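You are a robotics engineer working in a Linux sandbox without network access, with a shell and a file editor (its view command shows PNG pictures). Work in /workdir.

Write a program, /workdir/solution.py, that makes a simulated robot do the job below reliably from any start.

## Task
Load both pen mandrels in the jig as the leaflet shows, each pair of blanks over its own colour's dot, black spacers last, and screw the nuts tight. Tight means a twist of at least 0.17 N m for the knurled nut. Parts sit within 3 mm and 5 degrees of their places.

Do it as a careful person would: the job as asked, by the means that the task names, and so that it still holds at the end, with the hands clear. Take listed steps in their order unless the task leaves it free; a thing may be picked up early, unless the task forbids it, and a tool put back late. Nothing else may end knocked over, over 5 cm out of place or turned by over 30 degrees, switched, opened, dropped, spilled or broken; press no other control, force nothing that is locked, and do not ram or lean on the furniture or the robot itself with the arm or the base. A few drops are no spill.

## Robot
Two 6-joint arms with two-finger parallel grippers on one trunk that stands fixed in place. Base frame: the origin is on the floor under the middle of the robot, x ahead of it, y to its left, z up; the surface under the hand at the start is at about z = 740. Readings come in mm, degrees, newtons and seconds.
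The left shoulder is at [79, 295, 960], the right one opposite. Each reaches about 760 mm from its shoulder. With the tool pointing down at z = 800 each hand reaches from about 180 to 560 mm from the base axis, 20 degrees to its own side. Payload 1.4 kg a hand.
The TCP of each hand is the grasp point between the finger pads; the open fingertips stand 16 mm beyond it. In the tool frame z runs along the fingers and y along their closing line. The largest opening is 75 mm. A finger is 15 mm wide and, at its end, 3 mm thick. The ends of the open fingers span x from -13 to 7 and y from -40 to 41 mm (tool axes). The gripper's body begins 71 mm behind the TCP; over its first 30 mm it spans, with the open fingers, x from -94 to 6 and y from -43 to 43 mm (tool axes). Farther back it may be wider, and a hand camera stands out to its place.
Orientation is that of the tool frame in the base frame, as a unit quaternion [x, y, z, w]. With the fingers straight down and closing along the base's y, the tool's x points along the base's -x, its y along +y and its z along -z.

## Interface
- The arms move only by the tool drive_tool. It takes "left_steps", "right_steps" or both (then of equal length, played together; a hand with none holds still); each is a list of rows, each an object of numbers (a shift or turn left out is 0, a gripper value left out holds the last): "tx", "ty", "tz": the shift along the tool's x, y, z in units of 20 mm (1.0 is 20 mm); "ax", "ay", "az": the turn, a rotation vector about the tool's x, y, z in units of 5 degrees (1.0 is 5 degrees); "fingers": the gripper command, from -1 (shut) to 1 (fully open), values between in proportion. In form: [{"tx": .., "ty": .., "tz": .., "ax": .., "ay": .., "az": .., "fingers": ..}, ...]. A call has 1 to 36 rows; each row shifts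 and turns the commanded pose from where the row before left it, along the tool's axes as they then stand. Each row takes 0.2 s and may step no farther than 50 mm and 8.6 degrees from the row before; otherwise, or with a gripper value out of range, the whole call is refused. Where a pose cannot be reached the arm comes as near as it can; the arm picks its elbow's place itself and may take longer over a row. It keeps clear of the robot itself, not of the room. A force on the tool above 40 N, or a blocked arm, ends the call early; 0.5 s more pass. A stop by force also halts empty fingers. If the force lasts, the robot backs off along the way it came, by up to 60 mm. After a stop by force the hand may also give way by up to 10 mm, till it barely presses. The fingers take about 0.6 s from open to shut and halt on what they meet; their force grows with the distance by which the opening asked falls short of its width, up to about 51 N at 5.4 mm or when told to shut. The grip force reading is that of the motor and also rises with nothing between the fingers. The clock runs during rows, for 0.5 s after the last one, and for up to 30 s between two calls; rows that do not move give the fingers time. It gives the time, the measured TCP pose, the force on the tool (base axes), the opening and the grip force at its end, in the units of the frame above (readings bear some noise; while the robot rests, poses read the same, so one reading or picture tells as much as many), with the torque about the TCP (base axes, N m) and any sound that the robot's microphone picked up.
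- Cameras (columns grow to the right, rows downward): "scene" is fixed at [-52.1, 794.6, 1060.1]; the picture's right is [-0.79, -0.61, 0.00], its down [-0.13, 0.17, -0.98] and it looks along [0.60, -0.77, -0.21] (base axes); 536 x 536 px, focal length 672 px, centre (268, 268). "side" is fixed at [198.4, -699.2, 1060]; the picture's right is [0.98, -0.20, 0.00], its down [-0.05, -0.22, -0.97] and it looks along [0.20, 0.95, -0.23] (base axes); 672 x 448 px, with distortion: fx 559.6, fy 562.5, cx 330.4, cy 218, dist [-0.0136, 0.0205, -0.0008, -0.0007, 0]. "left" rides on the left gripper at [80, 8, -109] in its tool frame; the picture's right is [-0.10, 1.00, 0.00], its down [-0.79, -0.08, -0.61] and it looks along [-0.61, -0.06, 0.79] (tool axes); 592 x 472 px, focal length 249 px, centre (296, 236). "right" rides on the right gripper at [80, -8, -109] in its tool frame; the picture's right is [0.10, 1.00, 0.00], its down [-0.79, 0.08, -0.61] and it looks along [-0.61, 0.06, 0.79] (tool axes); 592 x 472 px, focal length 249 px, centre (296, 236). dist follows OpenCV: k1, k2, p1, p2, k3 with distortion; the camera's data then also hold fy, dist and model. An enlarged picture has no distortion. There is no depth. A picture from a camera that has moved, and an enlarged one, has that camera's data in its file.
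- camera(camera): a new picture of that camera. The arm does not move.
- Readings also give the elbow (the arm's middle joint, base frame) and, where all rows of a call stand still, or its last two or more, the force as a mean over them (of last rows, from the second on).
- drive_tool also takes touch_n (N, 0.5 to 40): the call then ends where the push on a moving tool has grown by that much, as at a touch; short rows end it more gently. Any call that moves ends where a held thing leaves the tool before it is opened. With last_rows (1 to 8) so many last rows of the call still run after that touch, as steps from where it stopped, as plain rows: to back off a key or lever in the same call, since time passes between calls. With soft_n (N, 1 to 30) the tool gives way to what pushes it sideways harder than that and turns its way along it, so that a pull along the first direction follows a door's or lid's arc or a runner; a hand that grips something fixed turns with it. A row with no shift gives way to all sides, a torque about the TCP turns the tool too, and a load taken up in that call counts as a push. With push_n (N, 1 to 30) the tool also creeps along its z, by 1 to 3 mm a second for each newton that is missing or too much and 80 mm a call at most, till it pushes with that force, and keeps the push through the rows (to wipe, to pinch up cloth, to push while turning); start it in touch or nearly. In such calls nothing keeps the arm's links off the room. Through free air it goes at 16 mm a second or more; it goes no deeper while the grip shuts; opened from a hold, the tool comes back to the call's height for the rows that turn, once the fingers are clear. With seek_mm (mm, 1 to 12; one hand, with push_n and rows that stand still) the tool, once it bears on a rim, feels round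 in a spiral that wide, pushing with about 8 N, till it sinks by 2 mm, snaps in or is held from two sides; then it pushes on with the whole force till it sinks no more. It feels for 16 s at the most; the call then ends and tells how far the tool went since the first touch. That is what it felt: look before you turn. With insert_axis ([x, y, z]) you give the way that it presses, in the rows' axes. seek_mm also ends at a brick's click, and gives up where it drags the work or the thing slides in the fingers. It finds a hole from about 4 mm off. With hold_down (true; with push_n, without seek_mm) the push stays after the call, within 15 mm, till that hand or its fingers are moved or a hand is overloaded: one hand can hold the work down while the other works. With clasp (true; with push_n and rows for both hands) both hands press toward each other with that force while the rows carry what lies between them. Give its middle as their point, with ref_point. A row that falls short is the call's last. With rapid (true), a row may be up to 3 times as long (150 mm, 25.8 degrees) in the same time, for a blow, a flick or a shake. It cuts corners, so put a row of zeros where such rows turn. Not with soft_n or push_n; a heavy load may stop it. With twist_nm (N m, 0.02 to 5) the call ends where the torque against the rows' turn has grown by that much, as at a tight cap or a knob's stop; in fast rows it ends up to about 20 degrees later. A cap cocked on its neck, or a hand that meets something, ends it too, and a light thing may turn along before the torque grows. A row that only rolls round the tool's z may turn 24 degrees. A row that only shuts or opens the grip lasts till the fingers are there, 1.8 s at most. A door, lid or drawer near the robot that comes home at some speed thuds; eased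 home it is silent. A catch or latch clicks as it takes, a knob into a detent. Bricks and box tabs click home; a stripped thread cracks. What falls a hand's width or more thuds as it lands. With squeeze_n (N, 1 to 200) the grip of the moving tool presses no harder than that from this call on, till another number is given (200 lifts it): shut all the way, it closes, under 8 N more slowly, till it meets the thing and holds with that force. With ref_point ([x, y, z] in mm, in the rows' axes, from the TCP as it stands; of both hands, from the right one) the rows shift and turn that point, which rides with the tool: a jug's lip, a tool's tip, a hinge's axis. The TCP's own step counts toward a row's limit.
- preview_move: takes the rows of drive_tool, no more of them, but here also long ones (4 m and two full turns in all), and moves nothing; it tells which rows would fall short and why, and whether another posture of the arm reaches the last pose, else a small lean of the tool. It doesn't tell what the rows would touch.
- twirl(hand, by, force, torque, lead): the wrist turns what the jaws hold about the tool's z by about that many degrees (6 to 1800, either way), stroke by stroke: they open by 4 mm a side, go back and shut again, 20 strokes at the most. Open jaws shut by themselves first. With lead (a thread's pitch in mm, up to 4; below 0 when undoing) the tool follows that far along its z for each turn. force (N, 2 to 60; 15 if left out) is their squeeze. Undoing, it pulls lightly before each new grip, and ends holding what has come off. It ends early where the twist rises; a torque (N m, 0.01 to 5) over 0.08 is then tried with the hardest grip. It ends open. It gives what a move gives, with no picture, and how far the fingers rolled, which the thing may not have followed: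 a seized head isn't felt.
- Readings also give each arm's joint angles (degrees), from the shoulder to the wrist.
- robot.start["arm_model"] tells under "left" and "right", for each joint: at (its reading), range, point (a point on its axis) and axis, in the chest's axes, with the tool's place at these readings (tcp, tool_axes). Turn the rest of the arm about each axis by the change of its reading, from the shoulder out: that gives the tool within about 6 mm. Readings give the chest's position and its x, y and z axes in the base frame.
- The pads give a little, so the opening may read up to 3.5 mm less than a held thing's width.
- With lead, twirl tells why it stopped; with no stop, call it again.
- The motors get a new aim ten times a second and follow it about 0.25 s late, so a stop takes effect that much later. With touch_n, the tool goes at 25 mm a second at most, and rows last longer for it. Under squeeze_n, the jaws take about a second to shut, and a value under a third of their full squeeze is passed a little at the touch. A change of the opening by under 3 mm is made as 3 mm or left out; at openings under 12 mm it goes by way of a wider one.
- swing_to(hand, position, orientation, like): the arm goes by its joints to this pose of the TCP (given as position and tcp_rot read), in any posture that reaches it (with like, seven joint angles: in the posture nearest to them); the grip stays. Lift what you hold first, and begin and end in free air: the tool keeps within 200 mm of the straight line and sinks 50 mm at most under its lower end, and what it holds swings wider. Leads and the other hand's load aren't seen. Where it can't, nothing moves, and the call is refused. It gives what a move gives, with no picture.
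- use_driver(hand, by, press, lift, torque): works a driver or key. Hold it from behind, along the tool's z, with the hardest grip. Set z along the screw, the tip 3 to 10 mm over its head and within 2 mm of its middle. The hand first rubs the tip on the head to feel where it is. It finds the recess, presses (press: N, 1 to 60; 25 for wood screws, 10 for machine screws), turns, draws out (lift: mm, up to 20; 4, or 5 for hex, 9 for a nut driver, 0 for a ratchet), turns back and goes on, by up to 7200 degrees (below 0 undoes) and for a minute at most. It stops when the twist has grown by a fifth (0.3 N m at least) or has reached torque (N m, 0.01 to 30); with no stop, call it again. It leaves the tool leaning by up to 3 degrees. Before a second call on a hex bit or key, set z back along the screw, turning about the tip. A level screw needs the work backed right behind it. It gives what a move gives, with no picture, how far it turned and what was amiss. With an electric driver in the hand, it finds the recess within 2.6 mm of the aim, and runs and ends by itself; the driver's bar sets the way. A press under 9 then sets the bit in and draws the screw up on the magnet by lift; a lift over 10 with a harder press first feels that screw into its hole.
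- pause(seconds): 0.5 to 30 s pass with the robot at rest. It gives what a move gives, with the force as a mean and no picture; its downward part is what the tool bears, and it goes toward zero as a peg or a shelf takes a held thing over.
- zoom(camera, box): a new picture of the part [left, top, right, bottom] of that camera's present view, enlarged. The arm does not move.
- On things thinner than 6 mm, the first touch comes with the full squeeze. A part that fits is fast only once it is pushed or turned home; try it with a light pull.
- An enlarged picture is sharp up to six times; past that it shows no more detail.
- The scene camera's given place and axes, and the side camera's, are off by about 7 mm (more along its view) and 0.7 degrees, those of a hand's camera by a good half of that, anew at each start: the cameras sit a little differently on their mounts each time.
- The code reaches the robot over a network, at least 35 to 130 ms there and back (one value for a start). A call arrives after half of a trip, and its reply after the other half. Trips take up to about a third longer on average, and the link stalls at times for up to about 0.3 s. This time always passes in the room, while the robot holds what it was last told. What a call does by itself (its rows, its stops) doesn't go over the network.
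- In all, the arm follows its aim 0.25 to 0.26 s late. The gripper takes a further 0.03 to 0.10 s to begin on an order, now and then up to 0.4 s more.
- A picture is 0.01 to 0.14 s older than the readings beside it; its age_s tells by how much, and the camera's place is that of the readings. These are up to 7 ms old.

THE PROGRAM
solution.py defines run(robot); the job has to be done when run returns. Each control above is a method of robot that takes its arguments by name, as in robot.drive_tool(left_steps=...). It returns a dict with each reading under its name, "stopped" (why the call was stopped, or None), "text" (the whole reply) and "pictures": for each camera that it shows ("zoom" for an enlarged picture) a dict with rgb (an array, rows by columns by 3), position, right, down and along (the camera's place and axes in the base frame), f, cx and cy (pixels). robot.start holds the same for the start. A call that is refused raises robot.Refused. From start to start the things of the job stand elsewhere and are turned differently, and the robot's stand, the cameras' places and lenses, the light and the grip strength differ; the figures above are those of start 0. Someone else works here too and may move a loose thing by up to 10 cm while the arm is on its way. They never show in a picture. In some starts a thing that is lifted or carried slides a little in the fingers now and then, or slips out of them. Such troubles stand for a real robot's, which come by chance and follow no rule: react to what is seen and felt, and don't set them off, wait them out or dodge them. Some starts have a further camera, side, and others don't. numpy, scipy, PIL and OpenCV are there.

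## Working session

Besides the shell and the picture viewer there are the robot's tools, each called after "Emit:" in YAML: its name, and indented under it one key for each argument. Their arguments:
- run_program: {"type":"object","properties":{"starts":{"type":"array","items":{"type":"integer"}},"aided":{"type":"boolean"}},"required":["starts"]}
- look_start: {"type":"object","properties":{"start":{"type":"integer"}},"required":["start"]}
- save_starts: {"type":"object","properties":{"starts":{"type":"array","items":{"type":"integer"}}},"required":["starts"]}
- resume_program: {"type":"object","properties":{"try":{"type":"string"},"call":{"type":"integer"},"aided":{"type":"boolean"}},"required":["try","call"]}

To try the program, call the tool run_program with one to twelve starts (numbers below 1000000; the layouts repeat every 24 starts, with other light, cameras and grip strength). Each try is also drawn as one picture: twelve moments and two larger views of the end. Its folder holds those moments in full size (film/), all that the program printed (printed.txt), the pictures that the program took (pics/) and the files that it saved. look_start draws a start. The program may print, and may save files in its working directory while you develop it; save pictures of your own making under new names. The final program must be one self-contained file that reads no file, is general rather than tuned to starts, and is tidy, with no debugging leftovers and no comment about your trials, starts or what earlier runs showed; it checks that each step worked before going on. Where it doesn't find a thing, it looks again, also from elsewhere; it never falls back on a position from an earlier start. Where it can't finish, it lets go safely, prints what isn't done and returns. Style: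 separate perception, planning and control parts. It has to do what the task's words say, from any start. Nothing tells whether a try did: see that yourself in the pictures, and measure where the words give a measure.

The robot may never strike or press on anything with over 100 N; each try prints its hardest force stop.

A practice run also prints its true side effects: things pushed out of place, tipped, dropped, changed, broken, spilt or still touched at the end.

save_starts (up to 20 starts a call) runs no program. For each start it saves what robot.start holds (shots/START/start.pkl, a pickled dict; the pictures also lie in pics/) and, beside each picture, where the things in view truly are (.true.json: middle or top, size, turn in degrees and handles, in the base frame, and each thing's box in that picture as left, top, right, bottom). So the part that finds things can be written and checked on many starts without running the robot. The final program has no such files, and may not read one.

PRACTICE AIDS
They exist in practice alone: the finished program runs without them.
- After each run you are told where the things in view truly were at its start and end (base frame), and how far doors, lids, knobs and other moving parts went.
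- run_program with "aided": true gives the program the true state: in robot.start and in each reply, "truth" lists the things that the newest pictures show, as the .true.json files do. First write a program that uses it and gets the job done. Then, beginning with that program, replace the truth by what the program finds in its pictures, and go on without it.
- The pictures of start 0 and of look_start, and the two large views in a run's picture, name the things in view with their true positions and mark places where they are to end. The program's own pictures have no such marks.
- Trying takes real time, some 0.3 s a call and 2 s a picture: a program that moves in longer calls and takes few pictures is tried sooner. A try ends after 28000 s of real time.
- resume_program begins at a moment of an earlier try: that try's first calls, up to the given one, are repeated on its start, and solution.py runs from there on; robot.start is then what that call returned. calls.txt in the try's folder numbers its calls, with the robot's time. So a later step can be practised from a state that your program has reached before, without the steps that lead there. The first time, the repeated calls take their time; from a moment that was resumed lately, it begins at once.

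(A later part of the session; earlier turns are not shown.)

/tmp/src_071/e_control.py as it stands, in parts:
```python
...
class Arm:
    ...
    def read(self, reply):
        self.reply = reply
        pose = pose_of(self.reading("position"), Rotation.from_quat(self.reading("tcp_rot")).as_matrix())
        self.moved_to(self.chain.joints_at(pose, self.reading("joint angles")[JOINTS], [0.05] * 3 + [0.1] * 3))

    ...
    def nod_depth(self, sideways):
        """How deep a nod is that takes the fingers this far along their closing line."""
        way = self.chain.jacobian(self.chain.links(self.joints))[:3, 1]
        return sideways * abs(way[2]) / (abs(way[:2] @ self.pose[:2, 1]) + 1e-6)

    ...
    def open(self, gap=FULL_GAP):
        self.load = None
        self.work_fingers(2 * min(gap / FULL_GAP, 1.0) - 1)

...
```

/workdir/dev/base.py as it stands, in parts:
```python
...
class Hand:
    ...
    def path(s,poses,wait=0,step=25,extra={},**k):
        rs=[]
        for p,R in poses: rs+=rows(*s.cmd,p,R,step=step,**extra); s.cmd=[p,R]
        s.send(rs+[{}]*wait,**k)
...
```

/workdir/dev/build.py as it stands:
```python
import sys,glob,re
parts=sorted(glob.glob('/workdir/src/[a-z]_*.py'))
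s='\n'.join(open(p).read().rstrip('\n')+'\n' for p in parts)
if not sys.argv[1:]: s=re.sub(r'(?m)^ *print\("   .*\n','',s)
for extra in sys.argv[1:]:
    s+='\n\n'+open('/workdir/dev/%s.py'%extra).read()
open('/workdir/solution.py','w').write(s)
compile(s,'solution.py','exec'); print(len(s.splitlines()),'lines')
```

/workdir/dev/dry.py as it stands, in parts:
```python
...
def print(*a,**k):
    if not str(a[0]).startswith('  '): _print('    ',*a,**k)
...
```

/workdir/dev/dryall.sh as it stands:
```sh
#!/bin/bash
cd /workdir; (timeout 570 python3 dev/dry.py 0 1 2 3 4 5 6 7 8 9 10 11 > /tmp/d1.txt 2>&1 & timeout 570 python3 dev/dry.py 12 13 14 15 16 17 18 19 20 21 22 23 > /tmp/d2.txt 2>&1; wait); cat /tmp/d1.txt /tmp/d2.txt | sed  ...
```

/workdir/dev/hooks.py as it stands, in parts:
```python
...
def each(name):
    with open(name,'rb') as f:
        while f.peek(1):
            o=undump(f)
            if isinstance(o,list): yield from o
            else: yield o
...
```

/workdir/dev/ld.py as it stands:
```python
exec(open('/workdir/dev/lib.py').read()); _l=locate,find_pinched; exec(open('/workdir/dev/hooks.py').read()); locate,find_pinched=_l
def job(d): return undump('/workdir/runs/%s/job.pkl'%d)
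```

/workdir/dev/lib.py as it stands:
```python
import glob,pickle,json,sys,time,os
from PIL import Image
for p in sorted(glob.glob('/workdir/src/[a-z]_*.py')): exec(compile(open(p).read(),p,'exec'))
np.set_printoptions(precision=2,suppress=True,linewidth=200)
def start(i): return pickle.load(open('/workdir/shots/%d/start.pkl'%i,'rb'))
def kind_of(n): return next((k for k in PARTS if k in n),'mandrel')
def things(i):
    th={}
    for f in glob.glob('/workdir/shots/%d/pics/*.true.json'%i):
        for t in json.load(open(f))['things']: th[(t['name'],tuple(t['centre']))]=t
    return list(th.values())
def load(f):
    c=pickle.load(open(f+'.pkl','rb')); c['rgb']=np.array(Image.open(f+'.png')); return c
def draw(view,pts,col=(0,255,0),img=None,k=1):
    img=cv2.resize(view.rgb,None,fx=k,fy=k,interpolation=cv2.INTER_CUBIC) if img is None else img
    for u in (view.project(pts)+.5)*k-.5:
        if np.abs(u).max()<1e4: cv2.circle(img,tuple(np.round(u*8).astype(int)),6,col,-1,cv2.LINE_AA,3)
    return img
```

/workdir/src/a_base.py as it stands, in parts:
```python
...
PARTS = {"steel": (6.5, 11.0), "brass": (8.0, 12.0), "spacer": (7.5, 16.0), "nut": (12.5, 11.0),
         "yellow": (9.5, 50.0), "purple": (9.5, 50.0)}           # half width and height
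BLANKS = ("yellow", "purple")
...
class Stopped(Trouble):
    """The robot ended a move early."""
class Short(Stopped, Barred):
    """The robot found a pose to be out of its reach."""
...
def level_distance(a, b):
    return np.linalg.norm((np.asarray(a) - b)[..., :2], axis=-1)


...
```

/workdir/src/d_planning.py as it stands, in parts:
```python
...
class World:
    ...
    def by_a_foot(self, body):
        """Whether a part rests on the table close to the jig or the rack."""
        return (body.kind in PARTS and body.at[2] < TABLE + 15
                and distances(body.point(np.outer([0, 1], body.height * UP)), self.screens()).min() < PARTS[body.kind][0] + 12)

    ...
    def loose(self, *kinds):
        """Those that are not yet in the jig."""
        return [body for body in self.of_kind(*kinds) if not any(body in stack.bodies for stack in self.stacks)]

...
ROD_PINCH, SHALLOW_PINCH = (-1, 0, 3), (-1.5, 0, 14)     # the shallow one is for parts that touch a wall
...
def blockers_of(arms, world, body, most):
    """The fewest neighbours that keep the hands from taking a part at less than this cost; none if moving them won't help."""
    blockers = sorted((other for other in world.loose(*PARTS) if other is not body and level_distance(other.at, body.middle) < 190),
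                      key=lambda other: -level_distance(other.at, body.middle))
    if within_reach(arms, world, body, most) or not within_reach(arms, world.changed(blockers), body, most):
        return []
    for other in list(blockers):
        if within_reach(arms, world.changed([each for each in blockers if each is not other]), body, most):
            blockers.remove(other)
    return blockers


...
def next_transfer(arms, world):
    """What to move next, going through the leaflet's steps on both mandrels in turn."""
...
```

```bash
cd /workdir; cat src/e_control.py
```

```text
# ======================================================================================
# Control
# ======================================================================================

# Degrees by which each joint trails its aim: without load, for each N m of load, and to one side.
FRICTION = np.array([0.37, 0.65, 1.0, 0.75, 0.85, 0.85])
LOAD_FRICTION = np.array([0, 0.095, 0, 0.25, 0, 0])
BIAS = np.array([0.0, -0.35, -0.1, 0.0, 0.0, 0.0])
COMPLIANCE = np.array([0, 0.6, 0.7, 5, 5, 5])             # degrees for each N m that a held thing adds
STICTION = np.array([0.45, 0.6, 0.45, 0.4, 0.4, 0.35])
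TAP_GAIN = np.array([0.45, 0.38, 0.48, 0.4, 0.42, 0.38])   # how far a joint follows a tap of one row
GEAR_PLAY, READING_NOISE = 0.15, 0.1
STRETCHED = 44.0                                         # with the elbow straighter, small moves throw the hand about
STAGE = 40.0


class Arm:
    """One arm with its hand and camera."""

    def __init__(self, robot, side, world):
        self.robot, self.side, self.world = robot, side, world
        self.chain = Chain(robot.start, side)
        self.play, self.joints, self.load = np.zeros(6), self.chain.zero, None
        self.stiction = np.array([STICTION] * 2)         # downward and upward, as last felt
        self.drift = np.zeros(6)                         # by how much moves have lately missed
        self.read(robot.start)
        self.aim = self.joints
        self.command = self.chain.read_pose(self.joints)

    # ---- Readings

    def read(self, reply):
        self.reply = reply
        pose = pose_of(self.reading("position"), Rotation.from_quat(self.reading("tcp_rot")).as_matrix())
        self.moved_to(self.chain.joints_at(pose, self.reading("joint angles")[JOINTS], [0.05] * 3 + [0.1] * 3))

    def reading(self, name):
        return np.array(self.reply[f"{self.side}_{name}"], float)

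    def moved_to(self, joints):
        change = joints - self.joints
        self.play = np.clip(self.play + change * (np.abs(change) > READING_NOISE) / GEAR_PLAY, -1, 1)
        self.joints = joints

    gap = property(lambda self: float(self.reading("finger_gap")))
    twist = property(lambda self: float(self.reading("torque")[2]))
    pose = property(lambda self: self.chain.pose(self.joints, self.play))
    held = property(lambda self: self.load.posed(self.pose @ self.load.pose))

    def view(self, box):
        """An enlarged picture, with the camera where it truly is."""
        view = View(self.robot.zoom(camera=self.side, box=[int(edge) for edge in box])["pictures"]["zoom"])
        tool = view.pose @ np.linalg.inv(self.chain.read_mount)
        self.moved_to(self.chain.joints_at(tool, self.joints, [0.05] * 3 + [0.01] * 3))
        view.pose = self.pose @ self.chain.mount()
        return view

    def wide_view(self):
        """The half of the picture that the hand leaves free, at twice the size."""
        width, height = self.frame.size // 2
        left, right = self.view((0, 0, width, height)), self.view((width, 0, 2 * width, height))
        gain = np.median((left.rgb[:, -1] + 1.0) / (right.rgb[:, 0] + 1.0), 0)
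        halves = [left.rgb / np.maximum(gain, 1), right.rgb * np.minimum(gain, 1)]
        left.rgb, left.pose = np.hstack(halves).round().astype(np.uint8), right.pose
        return left

    def close_view(self, points, border=8.0):
        """An enlarged picture of these points, with a border in mm."""
        frame = self.frame
        pixels = frame.project(points)
        reach = np.ptp(pixels, axis=0) / 2 + border * frame.focal / frame.depth(points).min()
        half = frame.size / 2 * np.clip((2 * reach / frame.size).max(), 1 / 6, 1)
        middle = np.clip((pixels.min(0) + pixels.max(0)) / 2, half, frame.size - half)
        return self.view(np.r_[middle - half, middle + half].round())

    @property
    def frame(self):
        """The camera as it now stands, without a new picture."""
        view = copy(self.chain.lens)
        view.pose = self.pose @ self.chain.mount()
        return view

    # ---- Moves

    def rows_to(self, aim, rapid):
        """The rows that take the commanded pose to these joint aims."""
        goal, rows = self.chain.read_pose(aim), []
        shift, turn = np.split(difference(goal, self.command), 2)
        count = int(max(np.linalg.norm(shift) / 49, np.linalg.norm(turn) / 8.5) / (1 + 2 * rapid)) + 1
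        for _ in range(count):
            values = np.r_[shift @ self.command[:3, :3] / 20, turn @ self.command[:3, :3] / 5] / count
            rows.append(dict(zip(("tx", "ty", "tz", "ax", "ay", "az"), values.tolist())))
            self.command = pose_of(self.command[:3, 3] + shift / count, turned(turn / count) @ self.command[:3, :3])
        self.command, self.aim = goal, aim
        self.moved_to(np.clip(self.joints, aim - 3.5 * FRICTION, aim + 3.5 * FRICTION))
        return rows

    def drive(self, aims, **options):
        """Go through joint aims, a row each."""
        self.send([row for aim in aims for row in self.rows_to(aim, "rapid" in options)], **options)

    def send(self, rows, **options):
        for first in range(0, len(rows), 36):
            self.read(self.robot.drive_tool(**{f"{self.side}_steps": rows[first:first + 36]}, **options))
            stopped = self.reply["stopped"]
            if stopped or any("out of reach" in key for key in self.reply):
                self.aim, self.command = self.joints, self.chain.read_pose(self.joints)
                self.resync()
                raise Stopped(f"the {self.side} arm was stopped: {stopped}") if stopped else Short(f"the {self.side} arm fell short")

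    def resync(self):
        """Tell the arm its commanded pose outright; rows only tell it steps, whose errors add up."""
        with suppress(self.robot.Refused):
            self.read(self.robot.swing_to(hand=self.side, position=self.command[:3, 3].tolist(),
                                          orientation=Rotation.from_matrix(self.command[:3, :3]).as_quat().tolist(),
                                          like=self.reading("joint angles").tolist()))

    def friction(self, joints):
        return FRICTION + LOAD_FRICTION * np.abs(self.chain.loads(joints))

    def bias(self, joints):
        """The middle of the friction's band: the aim that leaves each joint free of it."""
        if self.load is None:
            return BIAS + self.drift
        lifts = np.degrees(self.chain.jacobian(self.chain.links(joints), self.load.middle)[..., 2, :]) / 1000
        return BIAS + self.drift + COMPLIANCE * WEIGHTS[self.load.kind] * lifts

    def glide(self, way, rest=2, **options):
        """Go through joint poses, a row each, with aims that lead them by the friction."""
        way = np.vstack([way] + [way[-1]] * rest)
        leads = [np.clip((self.aim - self.bias(self.joints) - self.joints) / self.friction(self.joints), -1, 1)]
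        for step in np.diff(way, axis=0, prepend=[self.joints]):
            leads.append(np.clip(leads[-1] + step / 0.15, -1, 1))
        self.drive(way + self.bias(way) + leads[1:] * self.friction(way), **options)

    def tap(self, wanted):
        """Move the joints by small angles: a short, strong aim breaks their friction."""
        before, way = self.joints, np.sign(wanted)
        index = (way > 0).astype(int), np.arange(6)
        middle = before + self.bias(before)
        kick = way * (self.friction(before) + self.stiction[index]) + wanted / TAP_GAIN
        self.drive([middle, middle + kick, middle + wanted, middle + wanted], rapid=True)
        self.play[0] = 0.0                               # the jolt leaves the first joint anywhere in its play
        short = (np.abs(wanted) - (self.joints - before) * way) * np.abs(way)
        stuck = (short > 0.85 * np.abs(wanted)) & (way != 0)
        self.stiction[index] = np.clip(self.stiction[index] + 0.1 * stuck + np.clip(short, -0.25, 0.1) / 2, -0.3, 1.1)

    def miss(self, goal, point=(0, 0, 0)):
        """The shift of a point of the tool, and the turn, that would take the tool to the goal."""
        offset = pose_of(point, np.eye(3))
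        return difference(goal @ offset, self.pose @ offset)

    def settle(self, goal, level, upright, turn=1.0, point=(0, 0, 0), tries=16):
        """Bring the tool within these tolerances of the goal, or as near as it will go."""
        gently, long_moves = self.joints[2] < STRETCHED, 0
        allowed = np.array([level, level, upright, turn, turn, turn]) * (3 if gently else 1)
        for _ in range(tries):
            miss = self.miss(goal, point) / allowed
            if np.linalg.norm(miss) < 1 or long_moves > 3 - 2 * gently:
                return
            slope = self.chain.jacobian(self.chain.links(self.joints), point) / allowed[:, None]
            effects = np.linalg.norm(slope, axis=0)
            for held_still in (1e6, 0.0):                # the first joint has most play, so it is spared if it can be
                wanted = np.linalg.solve(slope.T @ slope + np.diag(0.03 * effects ** 2 + 0.3 + held_still * np.eye(6)[0]),
                                         slope.T @ miss)
                if np.linalg.norm(miss - slope @ wanted) < 0.8:
                    break
            if gently or np.abs(wanted[:3]).max() > 1.0 or np.abs(wanted).max() > 2.0:
                self.follow([self.reach(goal)], 12)
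                long_moves += 1
                continue
            worth = np.abs(wanted) * effects
            try:
                self.tap(np.clip(wanted, -0.6, 0.6) * (worth > min(0.3, worth.max() / 2)))
            except Short:                                # close to the robot's body, there is no room for taps
                gently = True

    def follow(self, way, step=45.0, rest=2):
        self.glide(paced([self.joints, *way], step), rest)

    def straight(self, *goals, step=9.0, **options):
        """Move the tool along straight lines through these poses."""
        pose, poses = self.pose, []
        for goal in goals:
            change = difference(goal, pose)
            count = int(np.linalg.norm(change * TURN_WEIGHT) / step) + 2
            shares = np.linspace(0, 1, count + 1)[1:, None]
            poses += list(pose_of(pose[:3, 3] + shares * change[:3], turned(shares * change[3:]) @ pose[:3, :3]))
            pose = goal
        way, reached = self.chain.solve(np.array(poses), self.joints)
        if not reached.all():
            raise Barred(f"the {self.side} arm can't go straight to its goal")
        self.glide(way, **options)

    def nodded(self, joints, depth):
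        """These joints, with the hand lowered by the shoulder alone."""
        return joints + [0, -depth / self.chain.jacobian(self.chain.links(joints))[2, 1], 0, 0, 0, 0]

    def nod(self, depth):
        """Lower the hand in a way that lets no other joint stray."""
        self.glide(np.linspace(self.joints, self.nodded(self.joints, depth), 6)[1:])

    def nod_depth(self, sideways):
        """How deep a nod is that takes the fingers this far along their closing line."""
        way = self.chain.jacobian(self.chain.links(self.joints))[:3, 1]
        return sideways * abs(way[2]) / (abs(way[:2] @ self.pose[:2, 1]) + 1e-6)

    def above(self, pose, depth):
        """The pose from which a nod of that depth leads to this one."""
        return self.chain.pose(self.nodded(self.reach(pose), -depth))

    def swing(self, pose, centre, first, last, step=6.0, **options):
        """Turn the tool from a pose about the upright through centre, from one angle to another."""
        count = int(abs(last - first) / step) + 2
        angles = np.interp(np.arange(1.0, count + 1), [0, 1, count - 1, count], [0, 0.5, count - 1.5, count - 1]) / (count - 1)
        way, reached = self.chain.solve(swung(pose, centre, first + angles * (last - first)))
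        if not reached.all():
            raise Barred(f"the {self.side} arm can't swing round the nut")
        self.glide(way, **options)

    def back_off(self):
        """Out from between the things, by the way that leaves most room."""
        steps, options = np.linspace(0.2, 1, 5)[:, None], []
        for back, up in ((0, 50), (STAND_OFF, 0), (STAND_OFF, 20), (30, 45), (0, 20)):
            goals = shifted(self.pose, steps * (up * UP - back * forward(self.pose)))
            joints, reached = self.chain.solve(goals, self.joints)
            if reached.all():
                options.append((clearance(self.chain, joints, self.world.solids(), self.gap, self.load).sum(), goals[-1]))
        if options:
            self.straight(max(options, key=lambda option: option[0])[1])

    def travel(self, goal, watch=None):
        """Go through free air to these joint readings; watch is called after each short stage."""
        self.resync()
        way = route(self.chain, self.joints, goal, self.world.solids(), self.gap, self.load)
        if way is None:
            raise Barred(f"the {self.side} arm has no free way")
        if watch:
            rows = paced(way, 25)
            gone = np.linalg.norm(np.diff(self.chain.pose(rows)[:, :3, 3], axis=0), axis=1).cumsum()
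            for stage in np.split(rows, np.flatnonzero(np.diff(gone // STAGE, prepend=0)) + 1):
                self.glide(stage)
                watch()
        else:
            self.follow(way[1:])
            self.drift += 0.2 * np.clip(goal - self.joints, -1, 1) * (np.abs(goal - way[-2]) > 1.5)

    def reach(self, pose):
        """Joint readings for a pose near the present one, or else in the usual posture."""
        for near in (self.joints, None)[::1 if level_distance(pose[:3, 3], self.pose[:3, 3]) < 100 else -1]:
            joints, reached = self.chain.solve(pose, near)
            if reached:
                return joints
        raise Barred(f"the {self.side} arm can't reach its goal")

    def rise(self):
        """From the start, straight up to over the tallest thing."""
        place = self.pose[:3, 3] * [1, 1, 0] + (TABLE + 312) * UP
        axes = tool_axes(bearing(place - self.chain.points[0]), 22)
        self.follow([self.chain.solve(pose_of(place, axes), self.joints)[0]])

    def park(self):
        """Out of the other arm's way."""
        outward = np.sign(self.chain.points[0, 1]) * 60
        place = self.chain.points[0] * [1, 1, 0] + 290 * heading(outward) + (TABLE + 315) * UP
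        goal = self.chain.solve(pose_of(place, tool_axes(outward, 20)))[0]
        if span(goal, self.joints) > 60:
            self.travel(goal)

    # ---- Fingers

    def work_fingers(self, fingers, **options):
        with suppress(Stopped):                          # a stop halts the fingers, but eases the arm
            return self.send([{"fingers": fingers}, {}], **options)
        self.send([{"fingers": fingers}, {}], **options)

    def open(self, gap=FULL_GAP):
        self.load = None
        self.work_fingers(2 * min(gap / FULL_GAP, 1.0) - 1)

    def shut(self, force):
        self.work_fingers(-1.0, squeeze_n=force)
```

```bash
cd /workdir; sed -n 1,465p src/g_skills.py
```

```text
# ======================================================================================
# Skills
# ======================================================================================

LOOSE_SQUEEZE, GENTLE_SQUEEZE, USUAL_SQUEEZE, FULL_SQUEEZE = 1, 10, 22, 200
SQUEEZE = {"mandrel": FULL_SQUEEZE, "nut": 30}
SNUG, TIGHT = 0.13, 0.28                                 # N m; the job asks for 0.17 at least
NUT_GAP = 46.0
CARRIED = TABLE + JIG_HEIGHT + 14                        # the height of a carried mandrel's lower end
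HIGHEST_HOLD = 148.0                                     # on a mandrel; from higher, its hexagon is out of sight
HANGING_HOLD = 172.0                                     # from here up, its tip clears the palm of an upright hand
READY = 7.0                                              # over the tip, which a held part then leaves in sight


def tip_of(stack, bare=MANDREL - 40):
    """A mandrel with the piece to aim by: its tip, or the spacer right under it."""
    if stack.needs == "nut":
        low = stack.filled - HEIGHTS["spacer"]
        return replace(stack.bodies[0], feature=partial(raised_contour, kind="spacer", low=low), pivot=low + 8)
    return replace(stack.bodies[0], feature=partial(tip_contour, bare=max(bare, stack.filled + 2)), pivot=MANDREL - 6)


class Worker:
    """What one arm can do with the parts."""

    def __init__(self, arm, world):
        self.arm, self.world = arm, world
        self.gripped = None                              # the load as the fingers closed on it

    # ---- Looking

    def look(self, body, radius, turning=(0, 0, 0), farther=0.03, least=0.55, held=False):
        """A close look at a body that lies within radius mm of where it is thought to be."""
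        arm = self.arm
        view = arm.close_view(contour(body, arm.frame.eye)[0], radius)
        screens = [other for other in self.world.of_kind("mandrel", *PARTS) if level_distance(other.at, body.at) > 14
                   and level_distance(other.at, view.eye) < level_distance(body.at, view.eye)]
        for screen in screens + [arm.held] if arm.load and not held else screens:
            for hull in hulls_of(screen):
                view.hide(hull)
        found = locate(body, view, radius, turning, farther, 1.5 * (held and body.height > 30))
        if body.kind == "mandrel" and body.lying:        # its rod looks the same all along
            found = found.moved(found.axes[:, 2] * ((body.middle - found.middle) @ found.axes[:, 2]))
        if found.score < least:
            raise Unseen(f"the {body.kind} is not seen where it should be")
        return Fix(found, unit(found.middle - view.eye), 1.0 if body.kind in PARTS or body.feature else 2.0)

    def holds(self):
        load = self.arm.load
        return load is not None and self.arm.gap > min(width_of(load), load.height) - 4

    @property
    def held_at(self):
        """How far from its lower end the mandrel is held."""
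        return self.arm.load.local(ROD_PINCH)[2]

    def find_held_mandrel(self, sunk):
        """Look for the mandrel where it was, then wherever it may have slid, swung and rolled to."""
        arm, hangs = self.arm, self.held_at > HANGING_HOLD
        held = collar_of(arm.held, SOCKET_DEPTH + 2) if sunk and not hangs else shank_of(arm.held)
        pinch = carried(arm.pose, arm.load.point([[0, 0, self.held_at]]) * [1, 0, 1])[0]
        view = arm.close_view(pinch - np.outer([100, 225] if hangs else [20, 105], held.axes[:, 2]), 40 if hangs else 22)
        search = partial(find_pinched, held, pinch, arm.pose[:3, 1], view)
        found = search(self.held_at + evenly(3, 1.5), evenly(1.5, 1.5), evenly(8, 8))
        if found.score < 0.72:
            holds, swings = (np.arange(165, 237, 5), evenly(21, 1.2)) if hangs else (np.arange(85, 170, 2.5), evenly(24, 3))
            other = search(holds, swings, np.arange(-30, 30, 7.5))
            if other.score > found.score + 0.03 + sunk * np.linalg.norm(other.axes[:, 2] - held.axes[:, 2]):
                found = other
        if found.score > 0.5:
            return found
        if not hangs and shows_bare_rod(held, pinch, view):
            raise Slid("the mandrel has slid through the fingers")
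        raise Unseen("the mandrel is not seen in the hand")

    def find_held_part(self, turning):
        """Look for the part where it was, then where it may have slid or swung to."""
        held, pads = self.arm.held, self.arm.pose[:3, 1]
        axis, clear = held.axes[:, 2], 0.48 if held.kind == "steel" else 0.58
        fixes = [self.look(held, 6, turning * axis, farther=0.0, least=0.0, held=True)]
        for swing in (0, 18):
            if fixes[-1].body.score > clear:
                break
            rough = self.look(held.moved(-5 * UP), 15, swing * pads, least=0.0, held=True).body
            fixes.append(self.look(rough, 4, swing / 4 * pads, farther=0.0, least=0.0, held=True))
            fixes[-1].body.score -= 0.08 * bool(swing)
        fix = max(fixes, key=lambda each: each.body.score)
        if fix.body.score < 0.33:
            raise Unseen(f"the {held.kind} is not seen in the hand")
        found, gripped = fix.body, self.gripped.posed(self.arm.pose @ self.gripped.pose)
        if found.axes[:, 2] @ gripped.axes[:, 2] < 0.998:
            return found
        expected = gripped.moved(axis * ((found.at - gripped.at) @ axis))   # unless it has swung, the grip tells its distance too
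        blend = combined([Fix(expected, fix.sight, 0.5), fix], 0.5)
        return found.moved(fix.sight * ((blend.middle - found.middle) @ fix.sight))

    def look_at_load(self, turning=0.0, sunk=False):
        """Correct where the held thing sits between the fingers."""
        arm = self.arm
        if not self.holds():
            raise Trouble(f"the {arm.load.kind} is not in the hand")
        found = self.find_held_mandrel(sunk) if arm.load.kind == "mandrel" else self.find_held_part(turning)
        print("   load", (found.at - arm.held.at).round(1), turn_of(found.axes @ arm.held.axes.T).round(1), "%.2f" % found.score)
        arm.load = found.posed(np.linalg.inv(arm.pose) @ found.pose)

    def watch_mandrel(self):
        """A mandrel that slides stays between the fingers, so only a look tells."""
        before = self.held_at
        try:
            self.look_at_load()
        except Slid:
            raise
        except Unseen:
            return
        if self.held_at > min(before + 8, HIGHEST_HOLD):
            raise Slid("the mandrel has slid in the fingers")

    def carry(self, pose):
        """Take the held thing through free air, to this pose of the tool."""
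        self.arm.travel(self.arm.reach(pose), self.watch_mandrel if self.arm.load.kind == "mandrel" else None)

    def holding(self, pose):
        """The tool's pose that puts the held thing at this one."""
        return pose @ np.linalg.inv(self.arm.load.pose)

    # ---- Taking

    def close_on(self, body, grip):
        """Shut the fingers, which pull the body into line with their pads."""
        arm = self.arm
        arm.shut(SQUEEZE.get(body.kind, USUAL_SQUEEZE))
        least, most = [body.height if grip.endwise else width_of(body, askew) for askew in (0, 45 * bool(grip.askew))]
        if not least - 4 < arm.gap < most + 2.5:
            raise Trouble(f"the fingers did not close on the {body.kind} as they should")
        arm.load = load = body.posed(np.linalg.inv(arm.pose) @ body.pose)
        if not grip.endwise:
            pinch = load.point([0, 0, grip.height])
            axes = turned(np.degrees(np.cross(load.axes[:, 2], unit(load.axes[:, 2] * [1, 0, 1])))) @ load.axes
            askew = wrap(bearing(axes[1]), 90) * (body.kind in BLANKS and not grip.askew)
            arm.load = replace(load, at=pinch * [1, 0, 1] - grip.height * axes[:, 2], axes=axes @ yawed(askew))
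        self.gripped = arm.load

    def lift(self, part, grip, height):
        """Raise a part just gripped; if it has slid in the fingers, set it back."""
        arm = self.arm
        arm.straight(shifted(arm.pose, height * UP))
        if hidden_share(arm.chain, arm.pose[None, None], arm.held, self.world.solids()) <= HALF_HIDDEN:
            self.look_at_load(45 * bool(grip.askew))
        if arm.load.local(grip.pinch)[2] > part.height + 1.5:
            arm.straight(shifted(arm.pose, min(part.middle[2] - arm.held.middle[2], 0) * UP), step=7)
            arm.open(arm.gap + 2 * JAW_ROOM)
            self.world.bodies.append(part)
            arm.back_off()
            raise Retry(f"the {part.kind} slid in the fingers")

    def raise_mandrel(self):
        """Lift the held mandrel over rack and jig."""
        arm = self.arm
        for _ in range(3):
            arm.straight(shifted(arm.pose, max(CARRIED - arm.held.at[2], 0) * UP))
            self.look_at_load()
            if self.held_at > HIGHEST_HOLD:
                break
            if arm.held.at[2] > CARRIED - 8:
                return
        raise Slid("the mandrel has slid too far in the fingers")

    def hang_mandrel(self, *way):
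        """Ease the grip, go this way and stand the hand up, so that the mandrel swings to hang under it."""
        arm, yaw, held_at = self.arm, self.arm.held.yaw, max(self.held_at, HANGING_HOLD + 1)
        arm.shut(LOOSE_SQUEEZE)
        arm.straight(*way, hanging_pose(arm, (arm.pose, *way)[-1]))
        arm.shut(FULL_SQUEEZE)
        plumb = pose_of(carried(arm.pose, np.array([ROD_PINCH]))[0] - held_at * UP, yawed(yaw))
        arm.load = arm.load.posed(np.linalg.inv(arm.pose) @ plumb)

    def come_from_the_side(self, mandrel, grip, azimuth):
        """Put the open fingers round a standing mandrel; returns it as it was seen."""
        arm, tool = self.arm, grip.tool(azimuth)
        arm.open(30)
        arm.travel(arm.reach(shifted(mandrel.pose @ tool, -STAND_OFF * forward(mandrel.pose @ tool))))
        fixes = [self.look(collar_of(mandrel), 20, 30 * UP)]
        if abs(wrap(fixes[0].body.yaw - mandrel.yaw)) > 12:
            mandrel.at, mandrel.axes = fixes[0].body.at, fixes[0].body.axes
            raise Retry("the mandrel is turned")
        arm.straight(fixes[0].body.pose @ tool)
        found = combined(fixes + [self.look(fixes[0].body, 5, 3 * UP)])
        arm.settle(found.pose @ tool, 1.0, 2.5)
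        return found

    def come_from_above(self, part, grip, azimuth):
        """Put the open fingers round a thing on the table; returns it as it was seen."""
        arm, tool, hover = self.arm, grip.tool(azimuth), hover_height(part, grip) * UP
        turning = UP * (10 if part.lying else 4 * (part.kind in BLANKS))
        arm.open(best_opening(arm, self.world, part, grip, part.pose @ tool))
        if part.kind == "mandrel":
            part = rod_of(part, grip.height)
        aside = peephole(arm, self.world, shifted(part.pose @ tool, hover), part)
        arm.travel(arm.reach(shifted(part.pose @ tool, hover)) if aside is None else aside)
        least = 0.3 if part.lying and part.kind == "steel" else 0.55   # its flank mirrors the table
        fixes = [self.look(part, 12, turning, least=least)]
        found = combined([Fix(part, UP, 0.0), *fixes], 3.0)
        part.at, part.axes = found.at, found.axes
        if aside is not None:
            arm.travel(arm.reach(shifted(found.pose @ tool, hover)))
        arm.settle(shifted(found.pose @ tool, hover), 2.0, 6.0, 2.0)
        low = 8 if self.world.by_a_foot(found) else np.clip(arm.nod_depth(1.5), 1 if found.kind in BLANKS and not found.lying else 3, 5)
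        arm.straight(arm.above(found.pose @ tool, low), step=7)
        for _ in range(3):
            with suppress(Trouble):                      # from this low, a neighbour may hide it
                fixes.append(self.look(found, 5, farther=0.0, least=min(least, 0.45)))
                found = combined(fixes)
            ready = arm.above(found.pose @ tool, low)
            if np.hypot(*arm.miss(ready)[:2]) < 1.5:
                break
            arm.settle(ready, 1.1, 2.5, 1.5)
        for _ in range(2):
            arm.nod(0.5 - arm.miss(found.pose @ tool)[2])
            if arm.miss(found.pose @ tool)[2] > -2.5:
                break
        print("   pick", arm.miss(found.pose @ tool)[:3])
        return found

    def draw_out(self, part, goal):
        """Where the foot of the jig or the rack is in the fingers' way, slide off it and drag the part along."""
        arm, way = self.arm, way_out(self.arm, self.world, part)
        arm.straight(shifted(goal, 7 * way), step=2.5)
        arm.shut(GENTLE_SQUEEZE)
        arm.straight(shifted(goal, 32 * way + UP), step=4)

    def take(self, body, grip, azimuth):
        arm, standing_mandrel = self.arm, body.kind == "mandrel" and not body.lying
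        found = (self.come_from_the_side if standing_mandrel else self.come_from_above)(body, grip, azimuth)
        body.at, body.axes = found.at, found.axes
        goal = found.pose @ grip.tool(azimuth)
        if self.world.by_a_foot(body) and np.linalg.norm(arm.miss(goal)[:3] / [5, 5, 3.5]) > 1:
            self.draw_out(body, goal)
            raise Trouble(f"the {body.kind} had to be drawn into the open")
        if np.linalg.norm(arm.miss(goal)[:3]) > 6:
            raise Retry(f"the fingers do not get round the {body.kind}")
        self.close_on(found, grip)
        self.world.bodies.remove(body)
        if standing_mandrel:
            self.raise_mandrel()
        elif body.kind == "mandrel":
            self.hang_mandrel(*shifted(raised(arm.chain, arm.pose, body, grip.height), 6 * UP))
        elif body.lying:
            arm.straight(shifted(arm.pose, (hover_height(body, grip) + 10) * UP))
        else:
            self.lift(body, grip, hover_height(body, grip) + 10)

    # ---- Fitting

    def upright_at(self, place, azimuth):
        """The pose of the held thing, upright at a place, with the fingers pointing along azimuth."""
        own = np.linalg.inv(self.arm.load.pose)
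        return pose_of(place, yawed(azimuth - bearing(forward(own))))

    def bring(self, pose, step=6.0):
        """Move the held thing straight to a pose; returns how far above it the thing stays."""
        self.arm.straight(self.holding(pose), step=step)
        return self.arm.held.at[2] - pose[2, 3]

    def retreat(self):
        self.arm.straight(shifted(self.arm.pose, -STAND_OFF * forward(self.arm.pose)))

    def let_go(self):
        self.arm.open(width_of(self.arm.load) + 2 * JAW_ROOM + 2)
        self.retreat()

    def resting_at(self, place, grip, azimuth):
        """The tool's pose that rests the held part at a place; where the hand can't get so low, the part leans."""
        if place.lying:
            return place.pose @ grip.tool(azimuth)
        azimuth += place.yaw + grip.askew
        tool = self.holding(self.upright_at(np.zeros(3), azimuth))
        lean = max(np.degrees(np.arccos(-tool[2, 2])) - steepest(place), 0)
        return pose_of(place.at + PARTS[place.kind][0] * np.sin(np.radians(lean)) * UP, turned(lean * heading(azimuth + 90))) @ tool

    def put_down(self, place, grip, azimuth):
        """Leave the held part on the table, as place shows it; returns it as it should now stand."""
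        arm, hover = self.arm, (place.height - grip.height + 27) * UP
        self.carry(shifted(self.resting_at(place, grip, azimuth), hover))
        with suppress(Unseen):                           # the table stops it in any case
            self.look_at_load()
        goal = self.resting_at(place, grip, azimuth)
        arm.straight(arm.above(goal, 6), step=7)
        arm.nod((1.5 if place.lying else 3) - arm.miss(goal)[2])
        part = Body(place.kind, np.r_[arm.held.at[:2], place.at[2]], yawed(arm.held.yaw))
        arm.open(grip.opening(part))
        arm.straight(shifted(arm.pose, hover), step=7)
        return part

    def see_standing(self, part):
        found = self.look(part, 9, 6 * UP * (part.kind in BLANKS)).body
        self.world.bodies.append(replace(found, at=np.r_[found.at[:2], part.at[2]]))

    def enter(self, mouth):
        """Feel the held mandrel's taper into a hole."""
        arm = self.arm
        self.carry(self.holding(shifted(mouth, 14 * UP)))
        for offset in feeling_round(2.5):
            self.look_at_load()
            arm.settle(self.holding(shifted(mouth, offset + 3 * UP)), 0.8, 3.0, point=arm.load.at)
            if self.bring(shifted(mouth, offset - 22 * UP)) < 6.5:
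                return
            self.bring(shifted(mouth, offset + 4 * UP))
        raise Trouble("the mandrel does not enter its hole")

    def stand_on_table(self):
        """Stand the held mandrel on a free spot."""
        arm = self.arm
        arm.straight(shifted(arm.pose, max(CARRIED - arm.held.at[2], 0) * UP))
        pose = parking_pose(arm, self.world)
        if pose is None:
            raise Barred("there is no place to stand the mandrel on")
        arm.travel(arm.reach(self.holding(shifted(pose, (CARRIED - TABLE) * UP))))
        self.bring(shifted(pose, 12 * UP))
        with suppress(Unseen):
            self.look_at_load()
        arm.settle(self.holding(shifted(pose, 8 * UP)), 4.0, 4.0, point=arm.load.at, tries=5)
        for depth in range(0, 70, 6):
            left = self.bring(shifted(pose, -depth * UP)) + depth
            print("   lower", depth, "%.1f" % left, arm.held.at.round(1), arm.held.axes[:, 2])
            if left > 5:
                break
        return Body("mandrel", arm.held.at * [1, 1, 0] + TABLE * UP, yawed(arm.held.yaw))

    def set_mandrel_aside(self):
        """Let go of a mandrel where it stands safely, so that it can be gripped anew."""
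        arm, hole = self.arm, None
        try:
            self.look_at_load(sunk=True)
            if arm.held.at[2] < TABLE + RACK_HEIGHT - 15 and self.held_at < HANGING_HOLD:
                hole = hole_under(self.world, arm.held.at)
        except Slid:                                     # it may reach down to the table
            longest = np.clip(arm.pose[2, 3] - TABLE, self.held_at, MANDREL)
            arm.load = arm.load.moved((self.held_at - longest) * arm.load.axes[:, 2])
            hole = hole_under(self.world, arm.pose[:3, 3])
            if hole is None:
                arm.straight(shifted(arm.pose, (CARRIED - TABLE) * UP))
                self.hang_mandrel()
                self.look_at_load()
        except Unseen:
            pass
        self.world.bodies.append(self.stand_on_table() if hole is None else Body("mandrel", hole, yawed(arm.held.yaw)))
        arm.open(FULL_GAP / 2)
        self.retreat()

    def find_socket(self, stack, tool):
        """Place a socket by looking past the held mandrel on both sides."""
        socket, fixes = Body("socket", stack.socket, self.world.jig.axes), []
        for pose in outlooks(self.arm, self.world, tool, socket.at):
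            self.carry(pose)
            fixes.append(self.look(socket, 9))
        if not fixes:
            raise Barred("there is no place from which to see the socket")
        return combined(fixes)

    def drops_home(self, mandrel):
        """Loosen the grip, in which a mandrel jams easily, and turn it till its hexagon falls into the socket."""
        arm, found = self.arm, self.arm.held
        for twist in (0, 7, -14, 21, -28):
            if twist:
                arm.shut(USUAL_SQUEEZE)
                arm.straight(swung(arm.pose, mandrel.at, twist), step=4)
            arm.open(2 * ROD_RADIUS + 2 * JAW_ROOM + 2)
            with suppress(Unseen):
                found = self.look(collar_of(mandrel, SOCKET_DEPTH + 2), 14, 30 * UP, least=0.45).body
            print("   stand", twist, (found.point(COLLAR_TOP * UP) - mandrel.point(COLLAR_TOP * UP)).round(1), "%.2f" % found.score)
            if found.at[2] - mandrel.at[2] < SOCKET_DEPTH / 2:
                return True
        mandrel.at, mandrel.axes = mandrel.at + SOCKET_DEPTH * UP, yawed(found.yaw)
        return False

    def insert_mandrel(self, stack, azimuth):
        arm, jig = self.arm, self.world.jig
        axes = self.upright_at(stack.socket, azimuth)[:3, :3]
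        axes = yawed(wrap(jig.yaw - bearing(axes[:, 0]), 60)) @ axes
        socket = self.find_socket(stack, self.holding(pose_of(stack.socket + 18 * UP, axes)))
        self.enter(pose_of(socket.at, axes))
        mandrel = Body("mandrel", socket.at - (SHANK + SOCKET_DEPTH) * UP, jig.axes)
        self.bring(pose_of(mandrel.at, axes))
        self.look_at_load(sunk=True)
        if np.linalg.norm((arm.held.point(SHANK * UP) - mandrel.point(SHANK * UP)) / [14, 14, 2 * SOCKET_DEPTH]) > 1:
            raise Trouble("the mandrel is not in its socket")
        self.world.bodies.append(mandrel)
        if not self.drops_home(mandrel):
            raise Retry("the mandrel stands too high in its socket")
        stack.bodies.append(mandrel)
        self.retreat()

    def aim_at_tip(self, stack, azimuth, offset):
        """Hold the part over the rod, from where a nod puts it on the tip; returns the tip's place."""
        arm, fixes = self.arm, [self.look(tip_of(stack), 10, least=0.3)]
        for attempt in range(8):
            tip = combined(fixes)
            ready = arm.above(self.holding(self.upright_at(tip.top + offset, azimuth)), READY)
            miss = arm.miss(ready, arm.load.at)
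            if attempt == 0:
                arm.straight(ready)
                self.look_at_load()
            elif np.hypot(*miss[:2]) < 0.7 + 0.05 * attempt and abs(miss[2]) < 2.5:
                break
            else:
                arm.settle(ready, 0.55, 2.0, 2.0, point=arm.load.at, tries=8)
            fixes.append(self.look(tip, 5, least=0.3))
        print("   tip", tip.top - stack.bodies[0].top, np.array([(f.body.top - tip.top) @ f.sight for f in fixes]).round(1), "%.2f" % min(f.body.score for f in fixes))
        return tip.top

    def engage(self, stack, azimuth):
        """Put the held part's bore over the rod's tip; a part that meets the tip slides ahead on it."""
        arm = self.arm
        self.carry(self.holding(self.upright_at(stack.bodies[0].top + 26 * UP, azimuth)))
        for ahead in (-0.4, -0.4, 1.4, -2.2, 3.2, -4.0):
            top = self.aim_at_tip(stack, azimuth, ahead * heading(azimuth))
            arm.nod(arm.held.at[2] - top[2] + 9)
            if 1.5 < top[2] - arm.held.at[2] < 5:        # it has entered, but friction holds the arm back
                print("   short", arm.held.at - top)
                arm.nod(9)
            print("   engage", ahead, arm.held.at - top)
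            if top[2] - arm.held.at[2] > 4.5 and level_distance(top, arm.held.at) < 5:
                return stack.shift(top - stack.bodies[0].top)
            arm.nod(-16)
        raise Trouble(f"the {arm.load.kind} does not go onto the rod")

    def see_seated(self, stack, part):
        """Enter a part in its stack once it is seen to sit there."""
        arm, pose, blank = self.arm, self.arm.pose, part.kind in BLANKS
        for aside in (0, 25, -25):
            with suppress(Trouble):
                if aside:
                    arm.travel(arm.reach(shifted(pose, aside * pose[:3, 1] + 20 * UP - 10 * forward(pose))))
                found = self.look(part, 7, 45 * UP * blank, least=0.65 if blank else 0.42).body
                print("   seated %.2f" % found.score, found.at - part.at, "yaw %.0f" % wrap(found.yaw - self.world.jig.yaw, 90))
                if part.kind == "nut":
                    stack.threaded = found.at[2] > stack.thread_start[2] - 3
                    part.at = stack.thread_start if stack.threaded else stack.seat(part)
                if abs(part.at[2] - found.at[2]) < 5:
                    part.axes = yawed(found.yaw)
                    stack.bodies.append(part)
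                    return self.world.bodies.append(part)
        raise Unseen(f"the {part.kind} is not seen on the rod")

    def look_on_rod(self, stack, kind, grip, azimuth):
        """A part that was lost at the rod may have slid down it."""
        part = Body(kind, np.zeros(3), yawed(azimuth * (kind in BLANKS)))
        part.at = stack.thread_start if kind == "nut" else stack.seat(part)
        tool = pose_of(part.at, np.eye(3)) @ grip.tool(azimuth)
        rise = max(stack.entry(part)[2] - part.at[2] - 80, 0)
        self.arm.travel(self.arm.reach(shifted(tool, rise * UP - STAND_OFF * forward(tool))))
        with suppress(Unseen):
            self.see_seated(stack, part)

    def tip_comes_through(self, stack, start, depths):
        """Lower the held part to these depths, till the rod's tip is seen; tells whether it is over the bore."""
        for depth in depths:
            self.arm.straight(shifted(start, -depth * UP))
            with suppress(Unseen):
                apart = level_distance(self.look(tip_of(stack, MANDREL), 12, least=0.4).body.top, self.arm.held.top)
                print("   apart %.1f" % apart)
                return apart < 6.5
        return False
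```

```bash
cd /workdir; for n in 1357 1482 1618 2210 2777; do sed -n "$((n-1)),$((n+1))p" solution.py; echo; done; sed -n 506,510p solution.py; awk 'length($0)>120' solution.py | wc -l
```

```text
    """Sets of points whose hulls cover the ends of the fingers."""
    corners = np.array([(x, gap / 2 + y, z) for z, thick, low in ((18, 5, -9), (-14, 15, -36)) for x in (low, 9) for y in (-2, thick)])
    return [carried(pose, corners * [1, side, 1]) for side in (1, -1)]

        share = np.clip(random.uniform(-0.4, 1.4, (count, 1)), 0, 1)
        scatter = (random.normal(size=(count, 6)) - [0, 0.8, 0, 0, 0, 0]) * random.uniform(2, 28, (count, 1)) * [0.4, 1, 1, 0.4, 0.4, 0.3]
        scatter[:, 3] -= scatter[:, 1:3].sum(1) * random.uniform(0.5, 1, count)   # the hand keeps most of its lean

                  for askew in ((0,) if body.kind in BLANKS else (0, 18, -18))]
    return grips + [replace(each, pinch=SHALLOW_PINCH, cost=each.cost + 4) for each in grips if 42 in (abs(each.askew), abs(each.tilt - 90))]


                self.resync()
                raise Stopped(f"the {self.side} arm was stopped: {stopped}") if stopped else Short(f"the {self.side} arm fell short")


        arm.settle(shifted(found.pose @ tool, hover), 2.0, 6.0, 2.0)
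        low = 8 if self.world.by_a_foot(found) else np.clip(arm.nod_depth(1.5), 1 if found.kind in BLANKS and not found.lying else 3, 5)
        arm.straight(arm.above(found.pose @ tool, low), step=7)



def jig_contour(eye, detail):
    x, y = JIG_HALF
    z = JIG_HEIGHT - 0.8
48
```

```bash
cd /workdir; python3 - <<'E'
import sys
sys.path.insert(0,'/workdir/dev'); from sub import *
sub('d','''    corners = np.array([(x, gap / 2 + y, z) for z, thick, low in ((18, 5, -9), (-14, 15, -36)) for x in (low, 9) for y in (-2, thick)])
''','''    corners = np.array([(x, gap / 2 + y, z) for z, thick, low in ((18, 5, -9), (-14, 15, -36))
                        for x in (low, 9) for y in (-2, thick)])
''')
sub('d','''        scatter = (random.normal(size=(count, 6)) - [0, 0.8, 0, 0, 0, 0]) * random.uniform(2, 28, (count, 1)) * [0.4, 1, 1, 0.4, 0.4, 0.3]
''','''        scatter = (random.normal(size=(count, 6)) - [0, 0.8, 0, 0, 0, 0]) * [0.4, 1, 1, 0.4, 0.4, 0.3]
        scatter *= random.uniform(2, 28, (count, 1))
''')
sub('d','''    return grips + [replace(each, pinch=SHALLOW_PINCH, cost=each.cost + 4) for each in grips if 42 in (abs(each.askew), abs(each.tilt - 90))]
''','''    slanting = [each for each in grips if 42 in (abs(each.askew), abs(each.tilt - 90))]
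    return grips + [replace(each, pinch=SHALLOW_PINCH, cost=each.cost + 4) for each in slanting]
''')
sub('e','''                raise Stopped(f"the {self.side} arm was stopped: {stopped}") if stopped else Short(f"the {self.side} arm fell short")
''','''                if stopped:
                    raise Stopped(f"the {self.side} arm was stopped: {stopped}")
                raise Short(f"the {self.side} arm fell short")
''')
sub('g','''        low = 8 if self.world.by_a_foot(found) else np.clip(arm.nod_depth(1.5), 1 if found.kind in BLANKS and not found.lying else 3, 5)
''','''        tippy = found.kind in BLANKS and not found.lying
        low = 8 if self.world.by_a_foot(found) else np.clip(arm.nod_depth(1.5), 1 if tippy else 3, 5)
''')
sub('d','''    blockers = sorted((other for other in world.loose(*PARTS) if other is not body and level_distance(other.at, body.middle) < 190),
                      key=lambda other: -level_distance(other.at, body.middle))''','''    apart = {other: level_distance(other.at, body.middle) for other in world.loose(*PARTS) if other is not body}
    blockers = [other for other in sorted(apart, key=apart.get, reverse=True) if apart[other] < 190]''')
E
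python3 dev/build.py; python3 dev/lint.py; cat > /tmp/t1.py <<'E'
exec(open('/workdir/dev/ld.py').read())
J=job('072_start168'); w=J.world
t=next_transfer(J.arms,w); print(t and (t.body.kind,t.body.at,t.goal.at,t.cost))
E
python3 /tmp/t1.py; bash dev/dryall.sh; python3 dev/build.py
```

```text
3299 lines
unused global _ 46
dups ['x']
unused arg jig_contour eye 508
('purple', array([293.93, 342.67, 740.  ]), array([310., 160., 740.]), np.float64(3.697465258637579))
0(1025) 1(1130) 2(1114) 3(1161) 4(1068) 5(1192) 6(1207) 7(1119) 8(1198) 9(1197) 10(1217) 11(1121) 12(1130) 13(1147) 14(1310) 15(1123) 16(1121) 17(1109) 18(1148) 19(1233) 20(1119) 21(1195) 22(1133) 23(1192) 3299 lines
```

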